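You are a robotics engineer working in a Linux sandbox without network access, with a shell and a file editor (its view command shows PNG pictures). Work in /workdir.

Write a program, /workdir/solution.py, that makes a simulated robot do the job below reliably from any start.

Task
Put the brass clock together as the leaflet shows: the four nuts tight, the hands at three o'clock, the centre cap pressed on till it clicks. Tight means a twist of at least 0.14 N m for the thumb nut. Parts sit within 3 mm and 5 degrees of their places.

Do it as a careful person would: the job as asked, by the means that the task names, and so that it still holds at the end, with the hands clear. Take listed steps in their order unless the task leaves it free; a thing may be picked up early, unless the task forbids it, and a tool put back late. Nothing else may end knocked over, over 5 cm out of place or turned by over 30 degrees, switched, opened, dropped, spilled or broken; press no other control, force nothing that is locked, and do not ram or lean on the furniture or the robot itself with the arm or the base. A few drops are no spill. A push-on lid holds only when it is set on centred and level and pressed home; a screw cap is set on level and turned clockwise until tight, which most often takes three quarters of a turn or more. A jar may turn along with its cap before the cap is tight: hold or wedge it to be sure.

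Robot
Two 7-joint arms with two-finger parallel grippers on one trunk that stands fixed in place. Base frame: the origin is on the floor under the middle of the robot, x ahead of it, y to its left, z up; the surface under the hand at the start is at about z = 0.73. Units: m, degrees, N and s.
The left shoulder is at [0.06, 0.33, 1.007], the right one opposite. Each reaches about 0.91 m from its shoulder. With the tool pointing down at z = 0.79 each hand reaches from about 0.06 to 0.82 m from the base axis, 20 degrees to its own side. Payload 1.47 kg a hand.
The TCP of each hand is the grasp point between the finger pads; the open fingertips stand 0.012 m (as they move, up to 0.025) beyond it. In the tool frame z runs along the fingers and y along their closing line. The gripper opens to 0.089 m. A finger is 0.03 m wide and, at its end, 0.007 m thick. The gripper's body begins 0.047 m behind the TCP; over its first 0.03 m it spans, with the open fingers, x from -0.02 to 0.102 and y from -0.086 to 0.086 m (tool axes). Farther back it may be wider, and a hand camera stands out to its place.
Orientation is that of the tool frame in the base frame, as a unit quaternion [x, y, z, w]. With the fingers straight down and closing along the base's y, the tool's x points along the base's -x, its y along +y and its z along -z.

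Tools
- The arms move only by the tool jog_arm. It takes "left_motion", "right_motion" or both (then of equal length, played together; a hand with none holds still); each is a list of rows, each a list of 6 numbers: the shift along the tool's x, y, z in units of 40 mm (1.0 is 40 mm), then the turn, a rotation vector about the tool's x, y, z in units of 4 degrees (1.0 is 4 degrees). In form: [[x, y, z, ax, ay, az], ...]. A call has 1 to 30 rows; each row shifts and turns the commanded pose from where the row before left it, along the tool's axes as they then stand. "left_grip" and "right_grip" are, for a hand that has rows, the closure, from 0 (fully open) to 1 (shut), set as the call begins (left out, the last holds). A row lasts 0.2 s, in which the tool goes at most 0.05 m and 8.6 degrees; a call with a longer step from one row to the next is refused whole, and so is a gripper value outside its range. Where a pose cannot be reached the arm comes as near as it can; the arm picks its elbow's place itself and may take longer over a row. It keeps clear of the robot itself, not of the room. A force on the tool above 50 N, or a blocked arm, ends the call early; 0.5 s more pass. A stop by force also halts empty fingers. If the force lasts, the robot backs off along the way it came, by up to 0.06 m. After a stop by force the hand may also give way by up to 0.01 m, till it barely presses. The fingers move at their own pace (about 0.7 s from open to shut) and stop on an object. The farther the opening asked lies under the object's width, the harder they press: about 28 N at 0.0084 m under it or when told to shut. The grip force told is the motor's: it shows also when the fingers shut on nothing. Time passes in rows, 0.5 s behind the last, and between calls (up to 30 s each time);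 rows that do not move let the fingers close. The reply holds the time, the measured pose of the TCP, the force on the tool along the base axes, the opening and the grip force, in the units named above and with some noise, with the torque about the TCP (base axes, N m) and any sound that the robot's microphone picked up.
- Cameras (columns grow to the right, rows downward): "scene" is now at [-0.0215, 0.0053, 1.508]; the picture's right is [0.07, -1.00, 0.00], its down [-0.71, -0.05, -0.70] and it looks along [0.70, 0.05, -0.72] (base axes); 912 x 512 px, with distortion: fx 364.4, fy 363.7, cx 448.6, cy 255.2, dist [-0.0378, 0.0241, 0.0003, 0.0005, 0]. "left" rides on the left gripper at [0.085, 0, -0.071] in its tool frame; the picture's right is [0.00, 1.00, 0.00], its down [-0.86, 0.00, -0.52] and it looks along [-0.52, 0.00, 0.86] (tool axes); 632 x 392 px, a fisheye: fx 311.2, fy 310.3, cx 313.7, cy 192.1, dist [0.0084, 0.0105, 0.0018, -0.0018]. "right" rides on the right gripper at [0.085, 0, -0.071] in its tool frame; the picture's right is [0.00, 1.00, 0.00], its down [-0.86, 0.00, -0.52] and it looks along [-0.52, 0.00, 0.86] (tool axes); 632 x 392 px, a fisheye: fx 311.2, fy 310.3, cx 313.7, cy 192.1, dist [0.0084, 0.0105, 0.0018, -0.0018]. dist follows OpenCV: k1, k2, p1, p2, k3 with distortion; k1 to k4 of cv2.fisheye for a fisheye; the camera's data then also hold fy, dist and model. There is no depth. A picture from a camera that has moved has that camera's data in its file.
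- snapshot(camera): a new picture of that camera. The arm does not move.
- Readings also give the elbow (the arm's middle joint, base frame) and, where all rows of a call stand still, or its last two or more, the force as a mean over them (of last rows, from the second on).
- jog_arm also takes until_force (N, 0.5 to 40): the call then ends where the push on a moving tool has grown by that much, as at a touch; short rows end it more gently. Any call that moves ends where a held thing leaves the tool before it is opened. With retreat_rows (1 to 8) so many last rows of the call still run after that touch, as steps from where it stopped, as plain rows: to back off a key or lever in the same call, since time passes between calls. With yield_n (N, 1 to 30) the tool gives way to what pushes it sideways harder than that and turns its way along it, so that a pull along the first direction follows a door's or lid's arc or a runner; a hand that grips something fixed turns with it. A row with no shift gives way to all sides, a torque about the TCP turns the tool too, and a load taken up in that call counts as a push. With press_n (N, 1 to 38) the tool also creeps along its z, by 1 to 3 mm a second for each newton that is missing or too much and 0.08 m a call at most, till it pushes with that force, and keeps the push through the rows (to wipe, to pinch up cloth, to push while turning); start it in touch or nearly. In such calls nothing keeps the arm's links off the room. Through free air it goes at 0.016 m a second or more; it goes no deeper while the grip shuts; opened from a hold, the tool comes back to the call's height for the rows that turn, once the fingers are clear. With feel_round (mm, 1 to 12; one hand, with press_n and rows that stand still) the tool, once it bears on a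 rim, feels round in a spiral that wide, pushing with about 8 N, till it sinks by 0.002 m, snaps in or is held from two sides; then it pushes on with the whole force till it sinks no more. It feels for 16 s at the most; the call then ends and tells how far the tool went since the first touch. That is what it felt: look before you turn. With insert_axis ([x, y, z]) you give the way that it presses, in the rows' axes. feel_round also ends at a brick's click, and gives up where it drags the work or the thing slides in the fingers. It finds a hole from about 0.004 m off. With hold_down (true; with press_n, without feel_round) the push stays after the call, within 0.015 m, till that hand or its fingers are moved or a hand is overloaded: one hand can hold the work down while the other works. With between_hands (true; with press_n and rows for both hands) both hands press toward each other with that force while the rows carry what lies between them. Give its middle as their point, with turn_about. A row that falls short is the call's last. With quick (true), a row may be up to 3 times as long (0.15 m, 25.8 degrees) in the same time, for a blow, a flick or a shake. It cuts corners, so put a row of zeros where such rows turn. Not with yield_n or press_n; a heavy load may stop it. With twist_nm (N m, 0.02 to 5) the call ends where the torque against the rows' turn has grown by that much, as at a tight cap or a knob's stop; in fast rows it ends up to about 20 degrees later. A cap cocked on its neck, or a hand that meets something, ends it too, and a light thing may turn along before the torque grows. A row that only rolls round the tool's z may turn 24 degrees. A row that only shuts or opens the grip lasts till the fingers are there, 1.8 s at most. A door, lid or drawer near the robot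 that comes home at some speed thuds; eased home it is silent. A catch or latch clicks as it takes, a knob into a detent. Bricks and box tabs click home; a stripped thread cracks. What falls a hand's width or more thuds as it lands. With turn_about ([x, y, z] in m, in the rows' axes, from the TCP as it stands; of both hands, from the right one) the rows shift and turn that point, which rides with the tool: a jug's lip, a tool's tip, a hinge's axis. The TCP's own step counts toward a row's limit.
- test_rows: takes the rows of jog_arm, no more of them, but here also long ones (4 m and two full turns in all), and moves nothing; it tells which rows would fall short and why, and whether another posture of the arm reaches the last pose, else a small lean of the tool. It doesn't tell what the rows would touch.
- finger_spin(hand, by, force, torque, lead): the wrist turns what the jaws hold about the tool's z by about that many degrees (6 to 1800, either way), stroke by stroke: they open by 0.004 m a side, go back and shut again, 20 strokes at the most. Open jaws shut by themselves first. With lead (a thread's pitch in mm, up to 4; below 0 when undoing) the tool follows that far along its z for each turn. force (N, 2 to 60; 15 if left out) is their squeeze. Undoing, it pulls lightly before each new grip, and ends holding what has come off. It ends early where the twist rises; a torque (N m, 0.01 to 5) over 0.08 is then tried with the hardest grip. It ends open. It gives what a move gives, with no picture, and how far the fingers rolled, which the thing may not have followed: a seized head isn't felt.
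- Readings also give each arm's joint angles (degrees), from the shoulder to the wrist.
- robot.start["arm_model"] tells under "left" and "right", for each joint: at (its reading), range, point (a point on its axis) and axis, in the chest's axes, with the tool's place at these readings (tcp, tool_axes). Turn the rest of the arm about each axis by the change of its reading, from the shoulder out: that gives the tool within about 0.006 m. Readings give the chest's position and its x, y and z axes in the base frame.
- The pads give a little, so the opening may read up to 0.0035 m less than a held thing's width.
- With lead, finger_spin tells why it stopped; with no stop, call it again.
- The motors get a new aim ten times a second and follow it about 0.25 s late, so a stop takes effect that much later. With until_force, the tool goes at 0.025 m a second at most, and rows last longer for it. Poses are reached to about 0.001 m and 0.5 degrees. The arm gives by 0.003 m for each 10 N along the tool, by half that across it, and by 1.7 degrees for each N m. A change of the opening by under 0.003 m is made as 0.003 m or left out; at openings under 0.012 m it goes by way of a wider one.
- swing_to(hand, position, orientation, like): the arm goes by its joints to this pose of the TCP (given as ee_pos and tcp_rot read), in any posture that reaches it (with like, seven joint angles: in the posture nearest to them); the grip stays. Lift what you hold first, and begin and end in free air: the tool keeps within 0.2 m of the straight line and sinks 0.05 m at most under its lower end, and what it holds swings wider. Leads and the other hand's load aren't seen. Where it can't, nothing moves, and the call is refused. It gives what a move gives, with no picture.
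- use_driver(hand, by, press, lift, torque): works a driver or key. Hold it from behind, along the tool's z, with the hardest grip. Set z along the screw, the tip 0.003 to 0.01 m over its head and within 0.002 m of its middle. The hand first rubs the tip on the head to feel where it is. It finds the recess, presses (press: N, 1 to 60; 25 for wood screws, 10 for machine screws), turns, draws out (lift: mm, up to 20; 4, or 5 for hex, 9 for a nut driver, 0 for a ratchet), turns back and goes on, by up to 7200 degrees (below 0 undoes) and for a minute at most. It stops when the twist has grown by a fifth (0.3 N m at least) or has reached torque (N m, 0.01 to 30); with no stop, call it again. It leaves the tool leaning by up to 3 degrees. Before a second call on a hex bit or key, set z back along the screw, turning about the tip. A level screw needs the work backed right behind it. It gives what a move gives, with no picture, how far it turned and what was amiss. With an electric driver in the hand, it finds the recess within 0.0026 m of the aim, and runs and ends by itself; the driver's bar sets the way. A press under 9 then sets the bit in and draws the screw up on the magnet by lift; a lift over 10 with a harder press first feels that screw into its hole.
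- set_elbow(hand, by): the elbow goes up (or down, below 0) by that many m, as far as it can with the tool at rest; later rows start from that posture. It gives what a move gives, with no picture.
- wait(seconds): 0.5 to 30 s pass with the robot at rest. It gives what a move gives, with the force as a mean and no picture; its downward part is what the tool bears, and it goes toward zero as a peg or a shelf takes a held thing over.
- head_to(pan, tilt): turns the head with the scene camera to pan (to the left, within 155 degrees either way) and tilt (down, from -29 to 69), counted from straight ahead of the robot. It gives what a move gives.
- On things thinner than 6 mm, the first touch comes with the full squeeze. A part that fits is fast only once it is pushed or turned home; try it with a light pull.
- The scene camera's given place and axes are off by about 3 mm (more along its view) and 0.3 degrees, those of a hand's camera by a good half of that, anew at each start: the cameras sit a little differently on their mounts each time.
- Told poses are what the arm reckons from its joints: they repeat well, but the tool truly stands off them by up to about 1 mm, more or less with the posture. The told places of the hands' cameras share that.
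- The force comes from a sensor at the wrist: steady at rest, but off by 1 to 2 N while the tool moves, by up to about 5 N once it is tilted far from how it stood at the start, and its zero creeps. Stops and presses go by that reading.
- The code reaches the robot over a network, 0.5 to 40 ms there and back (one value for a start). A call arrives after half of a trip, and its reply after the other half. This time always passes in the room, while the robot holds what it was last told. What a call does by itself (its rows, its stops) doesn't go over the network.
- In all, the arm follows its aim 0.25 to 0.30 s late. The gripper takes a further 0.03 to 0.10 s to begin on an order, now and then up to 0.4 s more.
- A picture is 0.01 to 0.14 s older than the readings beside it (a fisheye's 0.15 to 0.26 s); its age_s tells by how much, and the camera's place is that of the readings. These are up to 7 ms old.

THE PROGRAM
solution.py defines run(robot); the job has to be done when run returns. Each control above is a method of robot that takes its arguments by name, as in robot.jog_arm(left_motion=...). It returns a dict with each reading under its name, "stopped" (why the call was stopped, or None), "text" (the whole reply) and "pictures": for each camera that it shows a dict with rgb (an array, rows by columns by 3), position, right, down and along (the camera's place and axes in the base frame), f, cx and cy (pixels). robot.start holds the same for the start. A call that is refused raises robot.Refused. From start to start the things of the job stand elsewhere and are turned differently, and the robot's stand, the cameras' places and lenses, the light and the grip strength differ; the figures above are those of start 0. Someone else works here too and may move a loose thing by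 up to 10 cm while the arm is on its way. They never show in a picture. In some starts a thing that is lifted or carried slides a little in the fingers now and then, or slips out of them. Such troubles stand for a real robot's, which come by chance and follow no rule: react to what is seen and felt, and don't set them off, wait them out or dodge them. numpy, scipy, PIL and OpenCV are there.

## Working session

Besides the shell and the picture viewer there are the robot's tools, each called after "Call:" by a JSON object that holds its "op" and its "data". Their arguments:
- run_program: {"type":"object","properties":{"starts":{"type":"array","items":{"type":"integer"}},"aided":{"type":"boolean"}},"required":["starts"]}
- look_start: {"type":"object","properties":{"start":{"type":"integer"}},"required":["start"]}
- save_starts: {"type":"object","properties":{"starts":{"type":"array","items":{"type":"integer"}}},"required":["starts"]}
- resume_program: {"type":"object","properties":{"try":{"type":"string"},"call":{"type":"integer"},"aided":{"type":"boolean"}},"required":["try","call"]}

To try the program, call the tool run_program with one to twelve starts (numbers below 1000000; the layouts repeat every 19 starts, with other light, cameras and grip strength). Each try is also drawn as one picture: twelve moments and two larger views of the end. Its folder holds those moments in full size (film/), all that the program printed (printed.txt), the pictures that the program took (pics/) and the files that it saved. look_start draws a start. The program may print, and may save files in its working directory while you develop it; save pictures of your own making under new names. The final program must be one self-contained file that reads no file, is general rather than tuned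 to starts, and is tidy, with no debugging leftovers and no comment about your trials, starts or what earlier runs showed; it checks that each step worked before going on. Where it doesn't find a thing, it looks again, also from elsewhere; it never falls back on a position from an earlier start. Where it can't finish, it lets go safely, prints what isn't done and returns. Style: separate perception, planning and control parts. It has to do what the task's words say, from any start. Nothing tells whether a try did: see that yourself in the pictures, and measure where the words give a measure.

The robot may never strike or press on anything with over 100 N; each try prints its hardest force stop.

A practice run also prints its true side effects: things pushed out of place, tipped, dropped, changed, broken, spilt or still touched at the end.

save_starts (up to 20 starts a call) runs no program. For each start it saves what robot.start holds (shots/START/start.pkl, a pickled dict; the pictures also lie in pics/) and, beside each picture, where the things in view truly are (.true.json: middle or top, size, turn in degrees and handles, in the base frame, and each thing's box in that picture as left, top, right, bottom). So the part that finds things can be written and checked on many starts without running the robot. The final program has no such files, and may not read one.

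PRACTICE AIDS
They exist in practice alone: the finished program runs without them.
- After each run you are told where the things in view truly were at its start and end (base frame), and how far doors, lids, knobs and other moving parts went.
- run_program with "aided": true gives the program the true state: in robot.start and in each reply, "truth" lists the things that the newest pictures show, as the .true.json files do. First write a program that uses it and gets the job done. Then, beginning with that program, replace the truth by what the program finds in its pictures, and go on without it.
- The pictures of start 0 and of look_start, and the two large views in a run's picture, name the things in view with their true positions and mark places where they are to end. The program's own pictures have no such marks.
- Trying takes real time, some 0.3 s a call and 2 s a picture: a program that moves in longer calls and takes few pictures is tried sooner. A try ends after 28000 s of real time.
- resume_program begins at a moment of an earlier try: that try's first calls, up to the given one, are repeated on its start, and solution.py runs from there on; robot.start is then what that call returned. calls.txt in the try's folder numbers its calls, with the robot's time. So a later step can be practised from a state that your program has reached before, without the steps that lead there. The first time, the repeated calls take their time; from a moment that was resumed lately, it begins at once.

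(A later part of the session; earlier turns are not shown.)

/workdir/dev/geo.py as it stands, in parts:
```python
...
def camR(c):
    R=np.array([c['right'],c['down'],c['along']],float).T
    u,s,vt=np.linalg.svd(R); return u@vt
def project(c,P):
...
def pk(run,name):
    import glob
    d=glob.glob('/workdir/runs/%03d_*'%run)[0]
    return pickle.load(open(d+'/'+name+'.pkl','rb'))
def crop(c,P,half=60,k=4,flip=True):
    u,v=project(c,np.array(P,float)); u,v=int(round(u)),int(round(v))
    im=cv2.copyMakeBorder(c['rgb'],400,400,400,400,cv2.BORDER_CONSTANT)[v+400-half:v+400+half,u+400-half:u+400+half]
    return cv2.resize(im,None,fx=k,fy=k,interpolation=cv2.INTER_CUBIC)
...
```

Call:
{"op": "run_program", "data": {"starts": [9], "aided": true}}

```text
start 9: the program ran to its end; ended at 71 s after 91 calls; force stops 0; side effects: none; picture: runs/007_start9/film.png
truly, at the start (base frame, m): clock back plate middle [0.701, 0.041, 0.783], turned -94.0 degrees; spring barrel middle [0.667, 0.406, 0.767], turned -83.0 degrees; escape wheel middle [0.587, 0.305, 0.767], turned -83.0 degrees; clock anchor middle [0.575, 0.391, 0.767], turned -83.0 degrees; large clock wheel middle [0.679, 0.312, 0.767], turned -83.0 degrees; medium clock wheel middle [0.69, 0.228, 0.767], turned -83.0 degrees; hour wheel middle [0.597, 0.226, 0.752], turned -83.0 degrees; clock pillar middle [0.656, -0.098, 0.767], turned -87.0 degrees; clock pillar middle [0.658, -0.143, 0.767], turned -87.0 degrees; clock pillar middle [0.661, -0.188, 0.767], turned -87.0 degrees; clock pillar middle [0.663, -0.233, 0.767], turned -87.0 degrees; hour hand middle [0.646, -0.283, 0.748], turned -87.0 degrees; minute hand middle [0.654, -0.323, 0.748], turned -87.0 degrees;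 clock front plate middle [0.819, -0.139, 0.752], turned -86.0 degrees; clock dial middle [0.772, -0.312, 0.739], turned -97.0 degrees; thumb nut middle [0.598, -0.101, 0.75], turned -87.0 degrees
truly, at the end (base frame, m): clock back plate middle [0.701, 0.041, 0.783], turned -94.0 degrees; spring barrel middle [0.667, 0.406, 0.767], turned -83.0 degrees; escape wheel middle [0.587, 0.305, 0.767], turned -83.0 degrees; clock anchor middle [0.575, 0.391, 0.767], turned -83.0 degrees; large clock wheel middle [0.679, 0.312, 0.767], turned -83.0 degrees; medium clock wheel middle [0.69, 0.228, 0.767], turned -83.0 degrees; hour wheel middle [0.597, 0.226, 0.752], turned -83.0 degrees; clock pillar middle [0.656, -0.098, 0.767], turned -87.0 degrees; clock pillar middle [0.658, -0.143, 0.767], turned -87.0 degrees; clock pillar middle [0.661, -0.188, 0.767], turned -87.0 degrees; clock pillar middle [0.663, -0.233, 0.767], turned -87.0 degrees; hour hand middle [0.646, -0.283, 0.748], turned -87.0 degrees; minute hand middle [0.654, -0.323, 0.748], turned -87.0 degrees; clock front plate middle [0.819, -0.139, 0.752], turned -86.0 degrees; clock dial middle [0.772, -0.312, 0.739], turned -97.0 degrees; thumb nut middle [0.598, -0.101, 0.75], turned -87.0 degrees
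left swing t=3.7 [0.3 0.4 0.1] [11.9, 7.0, 3.0, 108.0, -0.5, 65.0, -4.9] None
left t=5.7 to [0.681 0.051 0.925] err mm [-0.3  0.2 -0.4] deg [-0.2  0.   0.1] F [0.1, 0.0, 0.1] w 0.089 q [18.4, 41.7, 9.6, 65.9, -7.1, 67.8, 7.8]
left t=6.6 to [0.681 0.051 0.875] err mm [ 0.7 -0.6  1.3] deg [-0.2 -0.1  0.1] F [-0.1, 0.2, 0.4] w 0.089 q [18.2, 43.7, 9.2, 70.6, -7.5, 61.1, 8.1]
```

```bash
cd /workdir; ls runs/007_start9 | head; cat > /tmp/t.py <<'EOF'
import sys; sys.path.insert(0,'/workdir/dev')
from meas import *
np.set_printoptions(suppress=True,linewidth=200)
S=pickle.load(open('/workdir/runs/007_start9/seq.pkl','rb'))
cal=pickle.load(open('/workdir/dev/cal9b.pkl','rb'))
print(type(cal), cal if not isinstance(cal,dict) else cal.keys())
cum=np.zeros(3)
for d,r1,r2,c,r3 in S:
    cum=cum+d
    if not np.any(cum) and 'p0' not in globals(): p0=np.array(r2['left_ee_pos']); c0=np.array(c['position']); R0=camR(c); Q0=Rot.from_quat(r2['left_tcp_rot']).as_matrix(); off=R0.T@(p0-c0)
    f=lambda r:np.round((np.array(r['left_ee_pos'])-p0-cum)*1000,1)
    tc=np.array(c['position'])+camR(c)@off
    print(np.round(cum*1000,1),'jog',f(r1),'w1',f(r2),'w2',f(r3),'cam->tcp',np.round((tc-p0-cum)*1000,1),'camrot',np.round(np.degrees(Rot.from_matrix(camR(c)@R0.T).as_rotvec()),2),'q',np.round(np.degrees(Rot.from_matrix(Rot.from_quat(r2['left_tcp_rot']).as_matrix()@Q0.T).as_rotvec()),1))
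EOF
python /tmp/t.py
```

```text
calls.txt
film
film.png
pics
printed.txt
seq.pkl
solution.py
<class 'tuple'> (array([-0.00050928, -0.0004103 ,  0.00031196,  0.00118664,  0.00325112, -0.00099745]), [{'position': array([0.68588258, 0.04934822, 0.99138685]), 'right': array([-0.41769411, -0.908579  ,  0.00397877]), 'down': array([-0.90857265,  0.41770839,  0.00392817]), 'along': array([-0.00523102, -0.00197422, -0.99998437]), 'f': 311.2, 'cx': 313.7, 'cy': 192.1, 'fy': 310.3, 'dist': array([ 0.0084,  0.0105,  0.0018, -0.0018]), 'model': 'fisheye', 'age_s': 0.237, 'rgb': array([[[8, 5, 5],
        [5, 4, 3],
        [2, 2, 1],
        ...,
        [2, 1, 1],
        [0, 0, 0],
        [0, 0, 0]],

       [[2, 0, 1],
        [2, 0, 2],
        [1, 1, 1],
        ...,
        [0, 0, 0],
        [0, 0, 0],
        [1, 2, 3]],

       [[0, 0, 0],
        [0, 0, 0],
        [0, 0, 0],
        ...,
        [0, 0, 0],
        [0, 0, 0],
        [0, 0, 2]],

       ...,

       [[0, 0, 0],
        [2, 1, 2],
        [0, 0, 0],
        ...,
        [0, 0, 0],
        [0, 0, 0],
        [0, 0, 0]],

       [[3, 2, 3],
        [1, 1, 2],
        [0, 0, 0],
        ...,
        [1, 0, 2],
        [1, 0, 1],
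        [0, 0, 0]],

       [[1, 1, 1],
        [0, 0, 0],
        [4, 5, 6],
        ...,
        [0, 0, 0],
        [3, 3, 1],
        [0, 0, 0]]], shape=(392, 632, 3), dtype=uint8)}, {'position': array([0.78309241, 0.00396894, 0.96901897]), 'right': array([-0.41093783, -0.91165231,  0.00449131]), 'down': array([-0.78172378,  0.35489735,  0.51279217]), 'along': array([-0.46908212,  0.20721474, -0.85850103]), 'f': 311.2, 'cx': 313.7, 'cy': 192.1, 'fy': 310.3, 'dist': array([ 0.0084,  0.0105,  0.0018, -0.0018]), 'model': 'fisheye', 'age_s': 0.234, 'rgb': array([[[0, 1, 0],
        [1, 0, 2],
        [1, 0, 0],
        ...,
        [3, 1, 1],
        [3, 2, 0],
        [0, 2, 0]],

       [[0, 0, 0],
        [0, 0, 0],
        [2, 1, 2],
        ...,
        [0, 0, 0],
        [1, 0, 0],
        [1, 0, 0]],

       [[1, 0, 0],
        [1, 0, 1],
        [1, 0, 2],
        ...,
        [0, 0, 1],
        [0, 0, 3],
        [0, 0, 0]],

       ...,

       [[2, 5, 2],
        [2, 3, 1],
        [3, 2, 1],
        ...,
        [2, 2, 2],
        [0, 0, 0],
        [0, 0, 0]],

       [[0, 0, 1],
        [0, 0, 0],
        [2, 1, 3],
        ...,
        [1, 0, 1],
        [0, 0, 0],
        [0, 0, 0]],

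       [[0, 0, 0],
        [0, 0, 0],
        [0, 0, 3],
        ...,
        [0, 0, 0],
        [2, 2, 2],
        [1, 1, 1]]], shape=(392, 632, 3), dtype=uint8)}, {'position': array([0.77135343, 0.07417698, 0.97871737]), 'right': array([ 0.43757264, -0.89917463,  0.00389388]), 'down': array([-0.80837451, -0.39148203,  0.43962764]), 'along': array([-0.39377764, -0.19551674, -0.89817168]), 'f': 311.2, 'cx': 313.7, 'cy': 192.1, 'fy': 310.3, 'dist': array([ 0.0084,  0.0105,  0.0018, -0.0018]), 'model': 'fisheye', 'age_s': 0.236, 'rgb': array([[[0, 1, 1],
        [0, 2, 2],
        [1, 3, 1],
        ...,
        [0, 0, 0],
        [0, 0, 0],
        [6, 6, 5]],

       [[0, 0, 0],
        [0, 0, 0],
        [0, 0, 0],
        ...,
        [0, 0, 0],
        [0, 0, 0],
        [0, 0, 0]],

       [[0, 0, 0],
        [0, 0, 0],
        [0, 0, 0],
        ...,
        [0, 0, 0],
        [0, 0, 0],
        [0, 0, 0]],

       ...,

       [[2, 1, 3],
        [0, 2, 2],
        [0, 1, 0],
        ...,
        [0, 0, 0],
        [0, 0, 0],
        [0, 0, 0]],

       [[0, 0, 0],
        [0, 0, 0],
        [1, 0, 1],
        ...,
        [2, 2, 2],
        [0, 2, 1],
        [2, 3, 2]],

       [[0, 0, 0],
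        [0, 0, 0],
        [0, 0, 1],
        ...,
        [1, 0, 0],
        [2, 3, 1],
        [5, 6, 5]]], shape=(392, 632, 3), dtype=uint8)}, {'position': array([ 0.72173339, -0.03143361,  0.9780016 ]), 'right': array([-0.96151906, -0.27473045,  0.00206885]), 'down': array([-0.24579608,  0.86356813,  0.44026624]), 'along': array([-0.12274114,  0.42281587, -0.89786489]), 'f': 311.2, 'cx': 313.7, 'cy': 192.1, 'fy': 310.3, 'dist': array([ 0.0084,  0.0105,  0.0018, -0.0018]), 'model': 'fisheye', 'age_s': 0.242, 'rgb': array([[[1, 0, 0],
        [1, 0, 0],
        [2, 0, 0],
        ...,
        [0, 0, 0],
        [0, 1, 0],
        [5, 3, 2]],

       [[3, 1, 2],
        [3, 1, 1],
        [1, 0, 0],
        ...,
        [2, 0, 1],
        [2, 1, 1],
        [1, 0, 0]],

       [[2, 2, 3],
        [2, 1, 2],
        [0, 0, 0],
        ...,
        [3, 0, 2],
        [5, 2, 4],
        [1, 0, 2]],

       ...,

       [[0, 0, 0],
        [1, 1, 1],
        [1, 2, 1],
        ...,
        [0, 0, 0],
        [1, 0, 0],
        [1, 1, 0]],

       [[0, 0, 0],
        [0, 0, 0],
        [1, 1, 1],
        ...,
        [0, 0, 0],
        [0, 0, 0],
        [0, 0, 0]],

       [[2, 2, 1],
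        [0, 0, 0],
        [0, 0, 0],
        ...,
        [0, 0, 0],
        [0, 0, 0],
        [0, 2, 0]]], shape=(392, 632, 3), dtype=uint8)}, {'position': array([0.59568422, 0.08951249, 0.95786833]), 'right': array([-0.41655257, -0.90910948,  0.00197687]), 'down': array([-0.79890637,  0.3650182 , -0.47802753]), 'along': array([ 0.43385777, -0.20070293, -0.87834263]), 'f': 311.2, 'cx': 313.7, 'cy': 192.1, 'fy': 310.3, 'dist': array([ 0.0084,  0.0105,  0.0018, -0.0018]), 'model': 'fisheye', 'age_s': 0.221, 'rgb': array([[[0, 0, 0],
        [0, 0, 0],
        [0, 0, 0],
        ...,
        [0, 2, 1],
        [2, 2, 1],
        [0, 1, 1]],

       [[0, 1, 0],
        [0, 0, 0],
        [1, 0, 1],
        ...,
        [2, 2, 1],
        [0, 0, 0],
        [3, 3, 4]],

       [[1, 1, 0],
        [1, 0, 0],
        [1, 0, 0],
        ...,
        [0, 0, 0],
        [0, 0, 0],
        [0, 0, 0]],

       ...,

       [[1, 0, 1],
        [0, 0, 1],
        [1, 2, 3],
        ...,
        [0, 0, 0],
        [1, 1, 2],
        [0, 1, 3]],

       [[1, 0, 1],
        [0, 0, 1],
        [0, 0, 2],
        ...,
        [0, 0, 0],
        [1, 1, 2],
        [0, 0, 1]],

       [[2, 3, 3],
        [0, 2, 1],
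        [2, 1, 3],
        ...,
        [4, 4, 4],
        [6, 4, 6],
        [2, 0, 2]]], shape=(392, 632, 3), dtype=uint8)}, {'position': array([0.56938128, 0.10124499, 0.93358373]), 'right': array([-0.41470217, -0.90995576,  0.00161992]), 'down': array([-0.70387293,  0.31965296, -0.63433814]), 'along': array([ 0.57670184, -0.26420162, -0.773054  ]), 'f': 311.2, 'cx': 313.7, 'cy': 192.1, 'fy': 310.3, 'dist': array([ 0.0084,  0.0105,  0.0018, -0.0018]), 'model': 'fisheye', 'age_s': 0.215, 'rgb': array([[[0, 2, 2],
        [1, 0, 1],
        [3, 1, 2],
        ...,
        [1, 2, 0],
        [0, 0, 0],
        [0, 0, 0]],

       [[0, 2, 2],
        [0, 0, 0],
        [0, 1, 1],
        ...,
        [1, 1, 1],
        [0, 0, 0],
        [0, 0, 0]],

       [[0, 1, 0],
        [1, 2, 3],
        [0, 0, 0],
        ...,
        [0, 1, 1],
        [0, 0, 0],
        [0, 0, 1]],

       ...,

       [[0, 0, 0],
        [1, 2, 1],
        [1, 0, 0],
        ...,
        [1, 0, 1],
        [4, 3, 4],
        [1, 1, 3]],

       [[0, 1, 0],
        [0, 1, 1],
        [1, 0, 2],
        ...,
        [0, 0, 0],
        [0, 0, 0],
        [2, 2, 2]],

       [[1, 0, 0],
        [0, 0, 1],
        [2, 2, 3],
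        ...,
        [0, 0, 0],
        [1, 0, 0],
        [2, 1, 1]]], shape=(392, 632, 3), dtype=uint8)}, {'position': array([0.58983406, 0.01068068, 0.95553242]), 'right': array([ 0.27380109, -0.96178619,  0.00054316]), 'down': array([-0.84001226, -0.23940949, -0.48689065]), 'along': array([ 0.46841473,  0.13285493, -0.87346277]), 'f': 311.2, 'cx': 313.7, 'cy': 192.1, 'fy': 310.3, 'dist': array([ 0.0084,  0.0105,  0.0018, -0.0018]), 'model': 'fisheye', 'age_s': 0.225, 'rgb': array([[[2, 2, 0],
        [2, 3, 4],
        [2, 3, 3],
        ...,
        [0, 0, 0],
        [0, 0, 0],
        [0, 0, 0]],

       [[0, 1, 0],
        [0, 1, 0],
        [0, 1, 2],
        ...,
        [0, 0, 0],
        [0, 0, 0],
        [0, 0, 0]],

       [[0, 0, 0],
        [0, 0, 0],
        [0, 0, 0],
        ...,
        [0, 0, 0],
        [0, 0, 0],
        [0, 0, 0]],

       ...,

       [[3, 3, 1],
        [3, 2, 2],
        [3, 2, 2],
        ...,
        [0, 1, 2],
        [2, 1, 3],
        [1, 0, 0]],

       [[3, 3, 2],
        [0, 0, 0],
        [1, 0, 0],
        ...,
        [1, 1, 0],
        [1, 3, 2],
        [1, 0, 1]],

       [[0, 0, 1],
        [0, 0, 0],
        [2, 0, 0],
        ...,
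        [0, 0, 0],
        [0, 0, 1],
        [1, 0, 0]]], shape=(392, 632, 3), dtype=uint8)}, {'position': array([0.65163461, 0.1460889 , 0.95747483]), 'right': array([-0.90284313, -0.42986014,  0.00972328]), 'down': array([-0.38083767,  0.78897395, -0.48216468]), 'along': array([ 0.19959196, -0.43902206, -0.87602664]), 'f': 311.2, 'cx': 313.7, 'cy': 192.1, 'fy': 310.3, 'dist': array([ 0.0084,  0.0105,  0.0018, -0.0018]), 'model': 'fisheye', 'age_s': 0.233, 'rgb': array([[[0, 2, 0],
        [0, 0, 2],
        [1, 2, 2],
        ...,
        [0, 0, 0],
        [0, 0, 0],
        [0, 1, 0]],

       [[0, 0, 0],
        [0, 0, 0],
        [0, 0, 0],
        ...,
        [0, 0, 0],
        [0, 0, 0],
        [1, 0, 2]],

       [[0, 0, 0],
        [0, 0, 0],
        [0, 0, 0],
        ...,
        [0, 0, 0],
        [0, 0, 0],
        [0, 2, 2]],

       ...,

       [[3, 1, 4],
        [0, 0, 1],
        [0, 1, 1],
        ...,
        [1, 1, 2],
        [0, 0, 0],
        [0, 0, 0]],

       [[2, 1, 1],
        [2, 2, 2],
        [2, 3, 2],
        ...,
        [3, 3, 3],
        [0, 1, 0],
        [0, 0, 0]],

       [[0, 0, 0],
        [1, 2, 4],
        [1, 2, 1],
        ...,
        [2, 2, 2],
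        [0, 0, 0],
        [0, 0, 0]]], shape=(392, 632, 3), dtype=uint8)}], array([[0.66389245, 0.06216316, 0.74571407, 0.02972186],
       [0.69353126, 0.04262493, 0.74565133, 0.02672353],
       [0.70393382, 0.0119711 , 0.74559168, 0.02382594],
       [0.72647388, 0.03078731, 0.74560295, 0.01724439]]))
[0. 0. 0.] jog [-0.1  0.   0. ] w1 [0. 0. 0.] w2 [-0.1  0.   0. ] cam->tcp [0. 0. 0.] camrot [0. 0. 0.] q [0. 0. 0.]
[0. 0. 0.] jog [-0.1  0.   0. ] w1 [0. 0. 0.] w2 [0. 0. 0.] cam->tcp [ 0.  0. -0.] camrot [ 0. -0. -0.] q [0. 0. 0.]
[ 0.3 -0.3  1.3] jog [-0.5 -0.  -0.4] w1 [-0.5 -0.  -0.4] w2 [-0.5 -0.  -0.4] cam->tcp [-0.1 -0.1 -0.4] camrot [ 0.01 -0.02 -0.01] q [0. 0. 0.]
[ 0.5 -1.3  2. ] jog [-0.6  0.3 -0.2] w1 [-0.5  0.4 -0.2] w2 [-0.5  0.4 -0.2] cam->tcp [-0.4  0.1 -0.2] camrot [-0.01 -0.   -0.01] q [0. 0. 0.]
[3.1 0.6 0.6] jog [ 0.6 -0.1 -0.6] w1 [ 0.4 -0.3 -0.5] w2 [ 0.4 -0.2 -0.6] cam->tcp [ 0.3 -0.3 -0.5] camrot [-0.01 -0.02 -0.02] q [0. 0. 0.]
[ 0.5 -0.7  0.7] jog [ 0.3 -0.3 -0.6] w1 [ 0.3 -0.2 -0.6] w2 [ 0.3 -0.2 -0.7] cam->tcp [ 0.4 -0.2 -0.1] camrot [-0.01 -0.01 -0.02] q [0. 0. 0.]
[-4.1 -1.1 -1.8] jog [ 0.2 -0.1 -0.1] w1 [ 0.3  0.  -0.3] w2 [ 0.3  0.  -0.3] cam->tcp [ 0.4 -0.3 -0.2] camrot [ 0.01 -0.   -0.01] q [0. 0. 0.]
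[-5.6 -2.2 -2.4] jog [ 0.2 -0.2  0.4] w1 [ 0.3 -0.1  0.1] w2 [ 0.3 -0.1  0.2] cam->tcp [ 0.6 -0.3  0.4] camrot [ 0.02 -0.02 -0.02] q [0. 0. 0.]
[-4.8 -0.1 -2.7] jog [ 0.3  0.  -0.4] w1 [ 0.2 -0.2 -0.5] w2 [ 0.2 -0.2 -0.5] cam->tcp [ 0.5 -0.2 -0.4] camrot [-0.02 -0.03 -0.02] q [0. 0. 0.]
[-2.  -1.5 -2. ] jog [-0.6  0.3 -0.7] w1 [-0.4  0.4 -0.2] w2 [-0.4  0.4 -0.3] cam->tcp [-0.2  0.3 -0.1] camrot [ 0.    0.   -0.03] q [0. 0. 0.]
[-0.2 -1.3 -3.5] jog [ 0.1  0.4 -0.4] w1 [-0.1  0.3 -0.5] w2 [ 0.   0.3 -0.5] cam->tcp [ 0.1  0.2 -0.5] camrot [-0.   -0.01 -0.01] q [0. 0. 0.]
[-2.1 -2.2 -3. ] jog [-0.3 -0.1 -0.4] w1 [-0.   0.1 -0.1] w2 [-0.   0.1 -0.1] cam->tcp [ 0.3 -0.   0. ] camrot [-0.01 -0.02 -0.01] q [0. 0. 0.]
[-4.1 -2.6 -3.4] jog [ 0.2  0.3 -1. ] w1 [ 0.2  0.4 -1. ] w2 [ 0.2  0.4 -1. ] cam->tcp [ 0.1  0.2 -0.6] camrot [-0.01 -0.01 -0.  ] q [0. 0. 0.]
[-3.  -2.2 -2.7] jog [-0.1  0.1 -0.6] w1 [-0.   0.1 -0.4] w2 [-0.1  0.1 -0.4] cam->tcp [ 0.  -0.2 -0.3] camrot [-0.01 -0.03 -0.02] q [0. 0. 0.]
[-3.  -2.2 27.3] jog [ 0.1 -0.3 -2. ] w1 [ 0.2 -0.3 -1.8] w2 [ 0.2 -0.3 -1.8] cam->tcp [ 0.6 -0.3 -1.7] camrot [0.29 0.06 0.03] q [0.2 0.1 0. ]
[-3.  -2.2 -2.7] jog [ 0.4 -0.1  1.1] w1 [-0.2 -0.  -2. ] w2 [-0.2 -0.  -2. ] cam->tcp [ 0.2  0.  -1.9] camrot [0.28 0.1  0.03] q [0.2 0.1 0. ]
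[-33.   -2.2  -2.7] jog [ 0.7 -0.5 -0.1] w1 [ 0.3 -0.4 -0.3] w2 [ 0.3 -0.4 -0.3] cam->tcp [ 0.3 -0.8 -0.1] camrot [0.27 0.07 0.02] q [0.2 0.1 0. ]
[-3.  -2.2 -2.7] jog [ 0.1 -0.6 -0.3] w1 [ 0.1 -0.4 -0.7] w2 [ 0.1 -0.4 -0.7] cam->tcp [ 0.2 -0.5 -0.6] camrot [0.28 0.08 0.02] q [0.2 0.1 0. ]
[-3.  27.8 -2.7] jog [-0.2 -1.4 -0.1] w1 [-0.2 -1.3 -0.2] w2 [-0.2 -1.3 -0.2] cam->tcp [ 0.2 -1.5  0.1] camrot [0.27 0.09 0.01] q [0.2 0.1 0. ]
[-3.  -2.2 -2.7] jog [ 0.8  0.1 -0.5] w1 [-0.1 -1.2 -0.8] w2 [-0.  -1.2 -0.8] cam->tcp [ 0.1 -1.1 -0.6] camrot [0.27 0.06 0.02] q [0.2 0.1 0. ]
[-3.  -2.2  7.3] jog [ 0.9  0.2 -0.5] w1 [ 0.9  0.1 -0.4] w2 [ 0.9  0.1 -0.4] cam->tcp [ 0.9  0.  -0.4] camrot [0.27 0.08 0.02] q [0.2 0.1 0. ]
[-3.  -2.2 -2.7] jog [ 0.1 -0.2 -0. ] w1 [-0.1 -0.2 -0.7] w2 [-0.1 -0.2 -0.7] cam->tcp [ 0.1 -0.1 -0.5] camrot [0.28 0.08 0.02] q [0.2 0.1 0. ]
```

```bash
mkdir -p /workdir/dev/src; cd /workdir/dev/src
cat > a_geometry.py <<'EOF'
"""Assembles the brass skeleton clock.

Lengths are in mm and angles in degrees, save where the robot is spoken to.
A pose is a 4 x 4 matrix.  The file has these parts: geometry, models of the
kit and the gripper, perception, planning, control, and the job itself.
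"""
from dataclasses import dataclass, field

import cv2
import numpy as np
from scipy.optimize import least_squares
from scipy.spatial.transform import Rotation


# =============================================================================
# Geometry
# =============================================================================

UP = np.array([0.0, 0.0, 1.0])


def frame(axes, origin):
    pose = np.eye(4)
    pose[:3, :3], pose[:3, 3] = axes, origin
    return pose


def turn(vector):
    """The rotation matrix of a rotation vector in degrees."""
    return Rotation.from_rotvec(np.radians(vector)).as_matrix()


def turn_vector(axes):
    return np.degrees(Rotation.from_matrix(axes[:3, :3]).as_rotvec())


def upright(x, y, z, yaw=0.0):
    return frame(turn([0, 0, yaw]), [x, y, z])


def shifted(pose, by):
    return frame(pose[:3, :3], pose[:3, 3] + by)


def at_height(pose, z):
    return shifted(pose, UP * (z - pose[2, 3]))


def nudged(pose, step, about):
    """The pose after a shift and turn (six numbers) in the frame `about`."""
    return about @ frame(turn(step[3:]), step[:3]) @ inverse(about) @ pose


def inverse(pose):
    return frame(pose[:3, :3].T, -pose[:3, :3].T @ pose[:3, 3])


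def apply(pose, points):
    return np.asarray(points, float) @ pose[:3, :3].T + pose[:3, 3]


def yaw_of(pose):
    return float(np.degrees(np.arctan2(pose[1, 0] - pose[0, 1], pose[0, 0] + pose[1, 1])))


def tilt_of(pose):
    return float(np.degrees(np.arccos(np.clip(pose[2, 2], -1, 1))))


def heading(angle):
    return np.array([np.cos(np.radians(angle)), np.sin(np.radians(angle)), 0.0])


def bearing(vector):
    return float(np.degrees(np.arctan2(vector[1], vector[0])))


def wrap(angle):
    return (angle + 180.0) % 360.0 - 180.0


def norm(vectors):
    return np.linalg.norm(vectors, axis=-1)


def gap(a, b):
    """The level distance between two poses."""
    return float(norm(a[:2, 3] - b[:2, 3]))


# Flat figures, as functions that give the signed distance from their outline.

def disc(x, y, radius):
    return lambda p: np.hypot(p[..., 0] - x, p[..., 1] - y) - radius


def ring(inner, outer):
    return lambda p: np.abs(np.hypot(p[..., 0], p[..., 1]) - (inner + outer) / 2) - (outer - inner) / 2


def oblong(x, y, half_x, half_y, corner=0.0):
    def distance(p):
        q = np.abs(p[..., :2] - [x, y]) - [half_x - corner, half_y - corner]
        return norm(np.maximum(q, 0)) + np.minimum(q.max(-1), 0) - corner
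    return distance


def bar(start, end, width):
    start, span = np.array(start, float), np.subtract(end, start)

    def distance(p):
        q = p[..., :2] - start
        return norm(q - np.clip(q @ span / (span @ span), 0, 1)[..., None] * span) - width / 2
    return distance


def diamond(x, half_x, half_y):
    scale = half_x * half_y / np.hypot(half_x, half_y)
    return lambda p: (np.abs(p[..., 0] - x) / half_x + np.abs(p[..., 1]) / half_y - 1) * scale


def union(*figures):
    return lambda p: np.min([figure(p) for figure in figures], axis=0)


def cut(figure, *holes):
    return lambda p: np.maximum(figure(p), -union(*holes)(p))


EOF
cat > b_shapes.py <<'EOF'
# =============================================================================
# Shapes: solids whose edges are looked for in pictures and kept clear of
# =============================================================================

@dataclass
class Edges:
    """Points on a shape's edges, the edges' directions, and whether each is a thin line."""
    points: np.ndarray
    along: np.ndarray
    thin: np.ndarray

    @staticmethod
    def of(points, along, thin=False):
        return Edges(points, np.broadcast_to(along, points.shape), np.full(len(points), thin))

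    @staticmethod
    def joined(pieces):
        pieces = list(pieces) + [Edges.of(np.zeros((0, 3)), UP)]
        return Edges(*(np.concatenate([getattr(piece, name) for piece in pieces])
                       for name in ("points", "along", "thin")))

    def only(self, keep):
        return Edges(self.points[keep], self.along[keep], self.thin[keep])

    def placed(self, pose):
        return Edges(apply(pose, self.points), self.along @ pose[:3, :3].T, self.thin)


def circle(x, y, z, radius):
    """Points on a level circle, and the outward directions there."""
    count = int(np.clip(4 * radius, 14, 72))
    angles = np.arange(count) * 2 * np.pi / count
    outward = np.c_[np.cos(angles), np.sin(angles), np.zeros(count)]
    return [x, y, z] + radius * outward, outward


def sight_line(points, eye, low, high):
    """Where the lines from the points to the eye enter and leave a layer, and which cross it."""
    span = eye - points
    rise = np.where(np.abs(span[:, 2]) < 1e-6, 1e-6, span[:, 2])
    shares = np.sort(np.clip(np.c_[low - points[:, 2], high - points[:, 2]] / rise[:, None], 0, 1))
    enter, leave = (points + shares[:, [i]] * span for i in (0, 1))
    return enter, leave, np.abs(leave[:, 2] - enter[:, 2]) > 0.3


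class Mark:
    """A circle on a face: a bore, or with `thin` an engraved line."""

    def __init__(self, radius, z, x=0.0, y=0.0, thin=False, below=False):
        points, outward = circle(x, y, z, radius)
        self.line, self.z, self.below = Edges.of(points, np.cross(UP, outward), thin), z, below
        self.cloud = np.zeros((0, 3))

    def edges(self, eye):
        return self.line.only(np.full(len(self.line.thin), (eye[2] < self.z) == self.below))

    def hides(self, points, eye, margin):
        return np.zeros(len(points), bool)


class Prism:
    """An upright solid.  `show` names its edges that pictures show well."""

    def __init__(self, rim, outward, low, high, show):
        self.rim, self.outward, self.low, self.high, self.show = rim, outward, low, high, show

    def edges(self, eye):
        facing = np.sum((eye - self.rim) * self.outward, axis=1) > 0
        pieces = []
        for name, z, open_to_eye in (("top", self.high, eye[2] > self.high), ("foot", self.low, eye[2] < self.low)):
            line = Edges.of(self.rim + z * UP, np.cross(UP, self.outward))
            if name in self.show:
                pieces.append(line.only(facing | open_to_eye))
            elif "outline" in self.show:
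                pieces.append(line.only(facing != open_to_eye))
        return Edges.joined(pieces)


class Rod(Prism):
    def __init__(self, radius, low, high, x=0.0, y=0.0, show="top sides"):
        super().__init__(*circle(x, y, 0.0, radius), low, high, show)
        self.radius, self.centre = radius, np.array([x, y, 0.0])
        wall = self.rim[::2] if radius > 3.5 else self.rim[::4]
        lid = [self.centre + (wall - self.centre) * share for share in np.arange(0, 1, 4 / radius)]
        self.cloud = np.concatenate([wall + z * UP for z in np.linspace(low, high, int((high - low) / 5) + 2)]
                                    + [layer + high * UP for layer in lid])

    def edges(self, eye):
        pieces = [super().edges(eye)]
        away = norm((eye - self.centre)[:2])
        if "sides" in self.show and away > 3 * self.radius:
            heights = np.arange(self.low + 1.5, self.high - 1.0, 2.0)[:, None] * UP
            for side in (-1, 1):
                outward = heading(bearing(eye - self.centre) + side * np.degrees(np.arccos(self.radius / away)))
                pieces.append(Edges.of(self.centre + self.radius * outward + heights, -side * UP))
        return Edges.joined(pieces)

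    def hides(self, points, eye, margin):
        enter, leave, crosses = sight_line(points, eye, self.low, self.high)
        start, span = (enter - self.centre)[:, :2], (leave - enter)[:, :2]
        share = np.clip(-np.sum(start * span, 1) / np.maximum(np.sum(span * span, 1), 1e-9), 0, 1)
        return crosses & (norm(start + share[:, None] * span) < self.radius + margin)


class Slab(Prism):
    """A flat figure with a thickness; `size` bounds the figure."""

    def __init__(self, figure, size, low, high, show="outline", spacing=3.0):
        self.figure = figure
        ticks = np.arange(-size, size, 0.25)
        inside = figure(np.stack(np.meshgrid(ticks, ticks), -1)) < 0
        chains = cv2.findContours(inside.astype(np.uint8), cv2.RETR_LIST, cv2.CHAIN_APPROX_NONE)[0]
        rim = np.concatenate([ticks[chain[::int(np.clip(len(chain) / 12, 1, spacing / 0.28)), 0]] for chain in chains])
        for _ in range(2):
            slope = np.stack([figure(rim + step) - figure(rim - step) for step in 0.4 * np.eye(2)], 1) / 0.8
            outward = slope / np.maximum(norm(slope), 1e-6)[:, None]
            rim = rim - figure(rim)[:, None] * outward
        smooth = norm(slope) > 0.97
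        super().__init__(np.pad(rim[smooth], ((0, 0), (0, 1))), np.pad(outward[smooth], ((0, 0), (0, 1))), low, high, show)
        face = np.stack(np.meshgrid(ticks[::20], ticks[::20], [0.0]), -1).reshape(-1, 3)
        self.cloud = np.concatenate([self.rim + low * UP, self.rim + high * UP, face[figure(face) < 0] + high * UP])

    def hides(self, points, eye, margin):
        enter, leave, crosses = sight_line(points, eye, self.low, self.high)
        hidden = np.zeros(len(points), bool)
        if crosses.any():
            probes = enter[crosses] + np.linspace(0, 1, 5)[:, None, None] * (leave - enter)[crosses]
            hidden[crosses] = self.figure(probes).min(0) < margin
        return hidden


class Shape:
    def __init__(self, *solids):
        self.solids = solids
        self.cloud = np.concatenate([solid.cloud for solid in solids])

    def edges(self, eye):
        """The edges that an eye sees; both are in the shape's own frame."""
        edges = Edges.joined(solid.edges(eye) for solid in self.solids)
        return edges.only(~self.hides(edges.points, eye, -0.2))

    def hides(self, points, eye, margin):
        return np.any([solid.hides(points, eye, margin) for solid in self.solids], axis=0)


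EOF
cat > ../lib.py <<'EOF'
"""dev helper: loads the source modules into one namespace, plus drawing aids"""
import glob, pickle, json, sys
import numpy as np, cv2
np.set_printoptions(suppress=True,linewidth=200,precision=2,threshold=200)
for _f in sorted(glob.glob('/workdir/dev/src/*.py')):
    exec(compile(open(_f).read(),_f,'exec'),globals())
def pk(run,name): return pickle.load(open(glob.glob('/workdir/runs/%03d_*'%run)[0]+'/'+name+'.pkl','rb'))
def save(name,im): cv2.imwrite(name,im[:,:,::-1])
def gam(im,g=0.6): return (255*(im/255.)**g).astype(np.uint8)
def grid(ims,n):
    h=max(i.shape[0] for i in ims); w=max(i.shape[1] for i in ims)
    W=np.zeros((h*((len(ims)+n-1)//n),w*n,3),np.uint8)
    for i,im in enumerate(ims):
        if im.ndim==2: im=np.dstack([im]*3)
        W[(i//n)*h:(i//n)*h+im.shape[0],(i%n)*w:(i%n)*w+im.shape[1]]=im
    return W
def zoom(v,P,half=50,k=4,pts=(),g=0.75,label=None):
    """crop of view v around world point P with overlays [(uv,colour)]"""
    u=np.round(v.project(np.array(P,float))).astype(int)
    im=cv2.copyMakeBorder(v.rgb,400,400,400,400,cv2.BORDER_CONSTANT)[u[1]+400-half:u[1]+400+half,u[0]+400-half:u[0]+400+half]
    im=gam(cv2.resize(im,None,fx=k,fy=k,interpolation=cv2.INTER_CUBIC),g)
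    for uv,col in pts:
        for q in (uv-u+half+0.5)*k-0.5: cv2.circle(im,(int(q[0]*16),int(q[1]*16)),16,col,-1,cv2.LINE_AA,4)
    if label: cv2.putText(im,label,(3,14),0,0.45,(255,255,255),1,cv2.LINE_AA)
    return im
def overlay(v,shape,T,half=50,k=4,others=(),P=None,label=None):
    e=visible_edges(v,shape,T,others); m=match_edges(v,e,1.5); good=m.found&(np.abs(m.offset)<0.8); uv=v.project(e.points)
    return zoom(v,apply(T,shape.cloud.mean(0)) if P is None else P,half,k,[(uv[good],(0,255,0)),(uv[~good],(255,0,0))],label=label)
def top(v,T,z,half,res=0.15):
    a=np.arange(half,-half,-res); A,B=np.meshgrid(a,a,indexing='ij')
    uv=v.project(apply(T,np.stack([A,B,np.full_like(A,z)],-1))).astype(np.float32)
    return cv2.remap(v.rgb,uv[...,0],uv[...,1],cv2.INTER_CUBIC)
CAL9=frame(turn(np.degrees([0.00118664,0.00325112,-0.00099745])),[-0.509,-0.410,0.312])
def v3(name,fix=None):
    d=pk(3,name); c=d['pic']; s=d['read']
    h=min(('left','right'),key=lambda h:np.linalg.norm(np.array(c['position'])-s[h+'_ee_pos']))
    return View(c,(CAL9 if h=='left' else np.eye(4)) if fix is None else fix,MOUNT0,89.)
MOUNT0=frame(turn([0,-31.15,0])@np.array([[0,-1.,0],[1,0,0],[0,0,1]]),[85,0,-70.5])
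def pstr(T): return '(%.2f %.2f %.2f yaw %.2f tilt %.2f)'%(*T[:3,3],yaw_of(T),tilt_of(T))
EOF
cd /workdir; python -c "
import sys; sys.path.insert(0,'dev')
from geo import *
ims=[]
for n,P in (('hourw',(0.597,0.226,0.752)),('esc',(0.587,0.305,0.767)),('anchor',(0.575,0.391,0.767)),('barrel',(0.667,0.406,0.767)),('large',(0.679,0.312,0.767)),('medium',(0.69,0.228,0.767))):
    for i in (0,1,4):
        ims.append(gam(crop(pk(3,'%s_%d'%(n,i))['pic'],P,66,2),0.8))
save('pics/a.png',grid([ims[3*j+i] for i in range(3) for j in range(6)],6))
"
```

```text
(no output)
```

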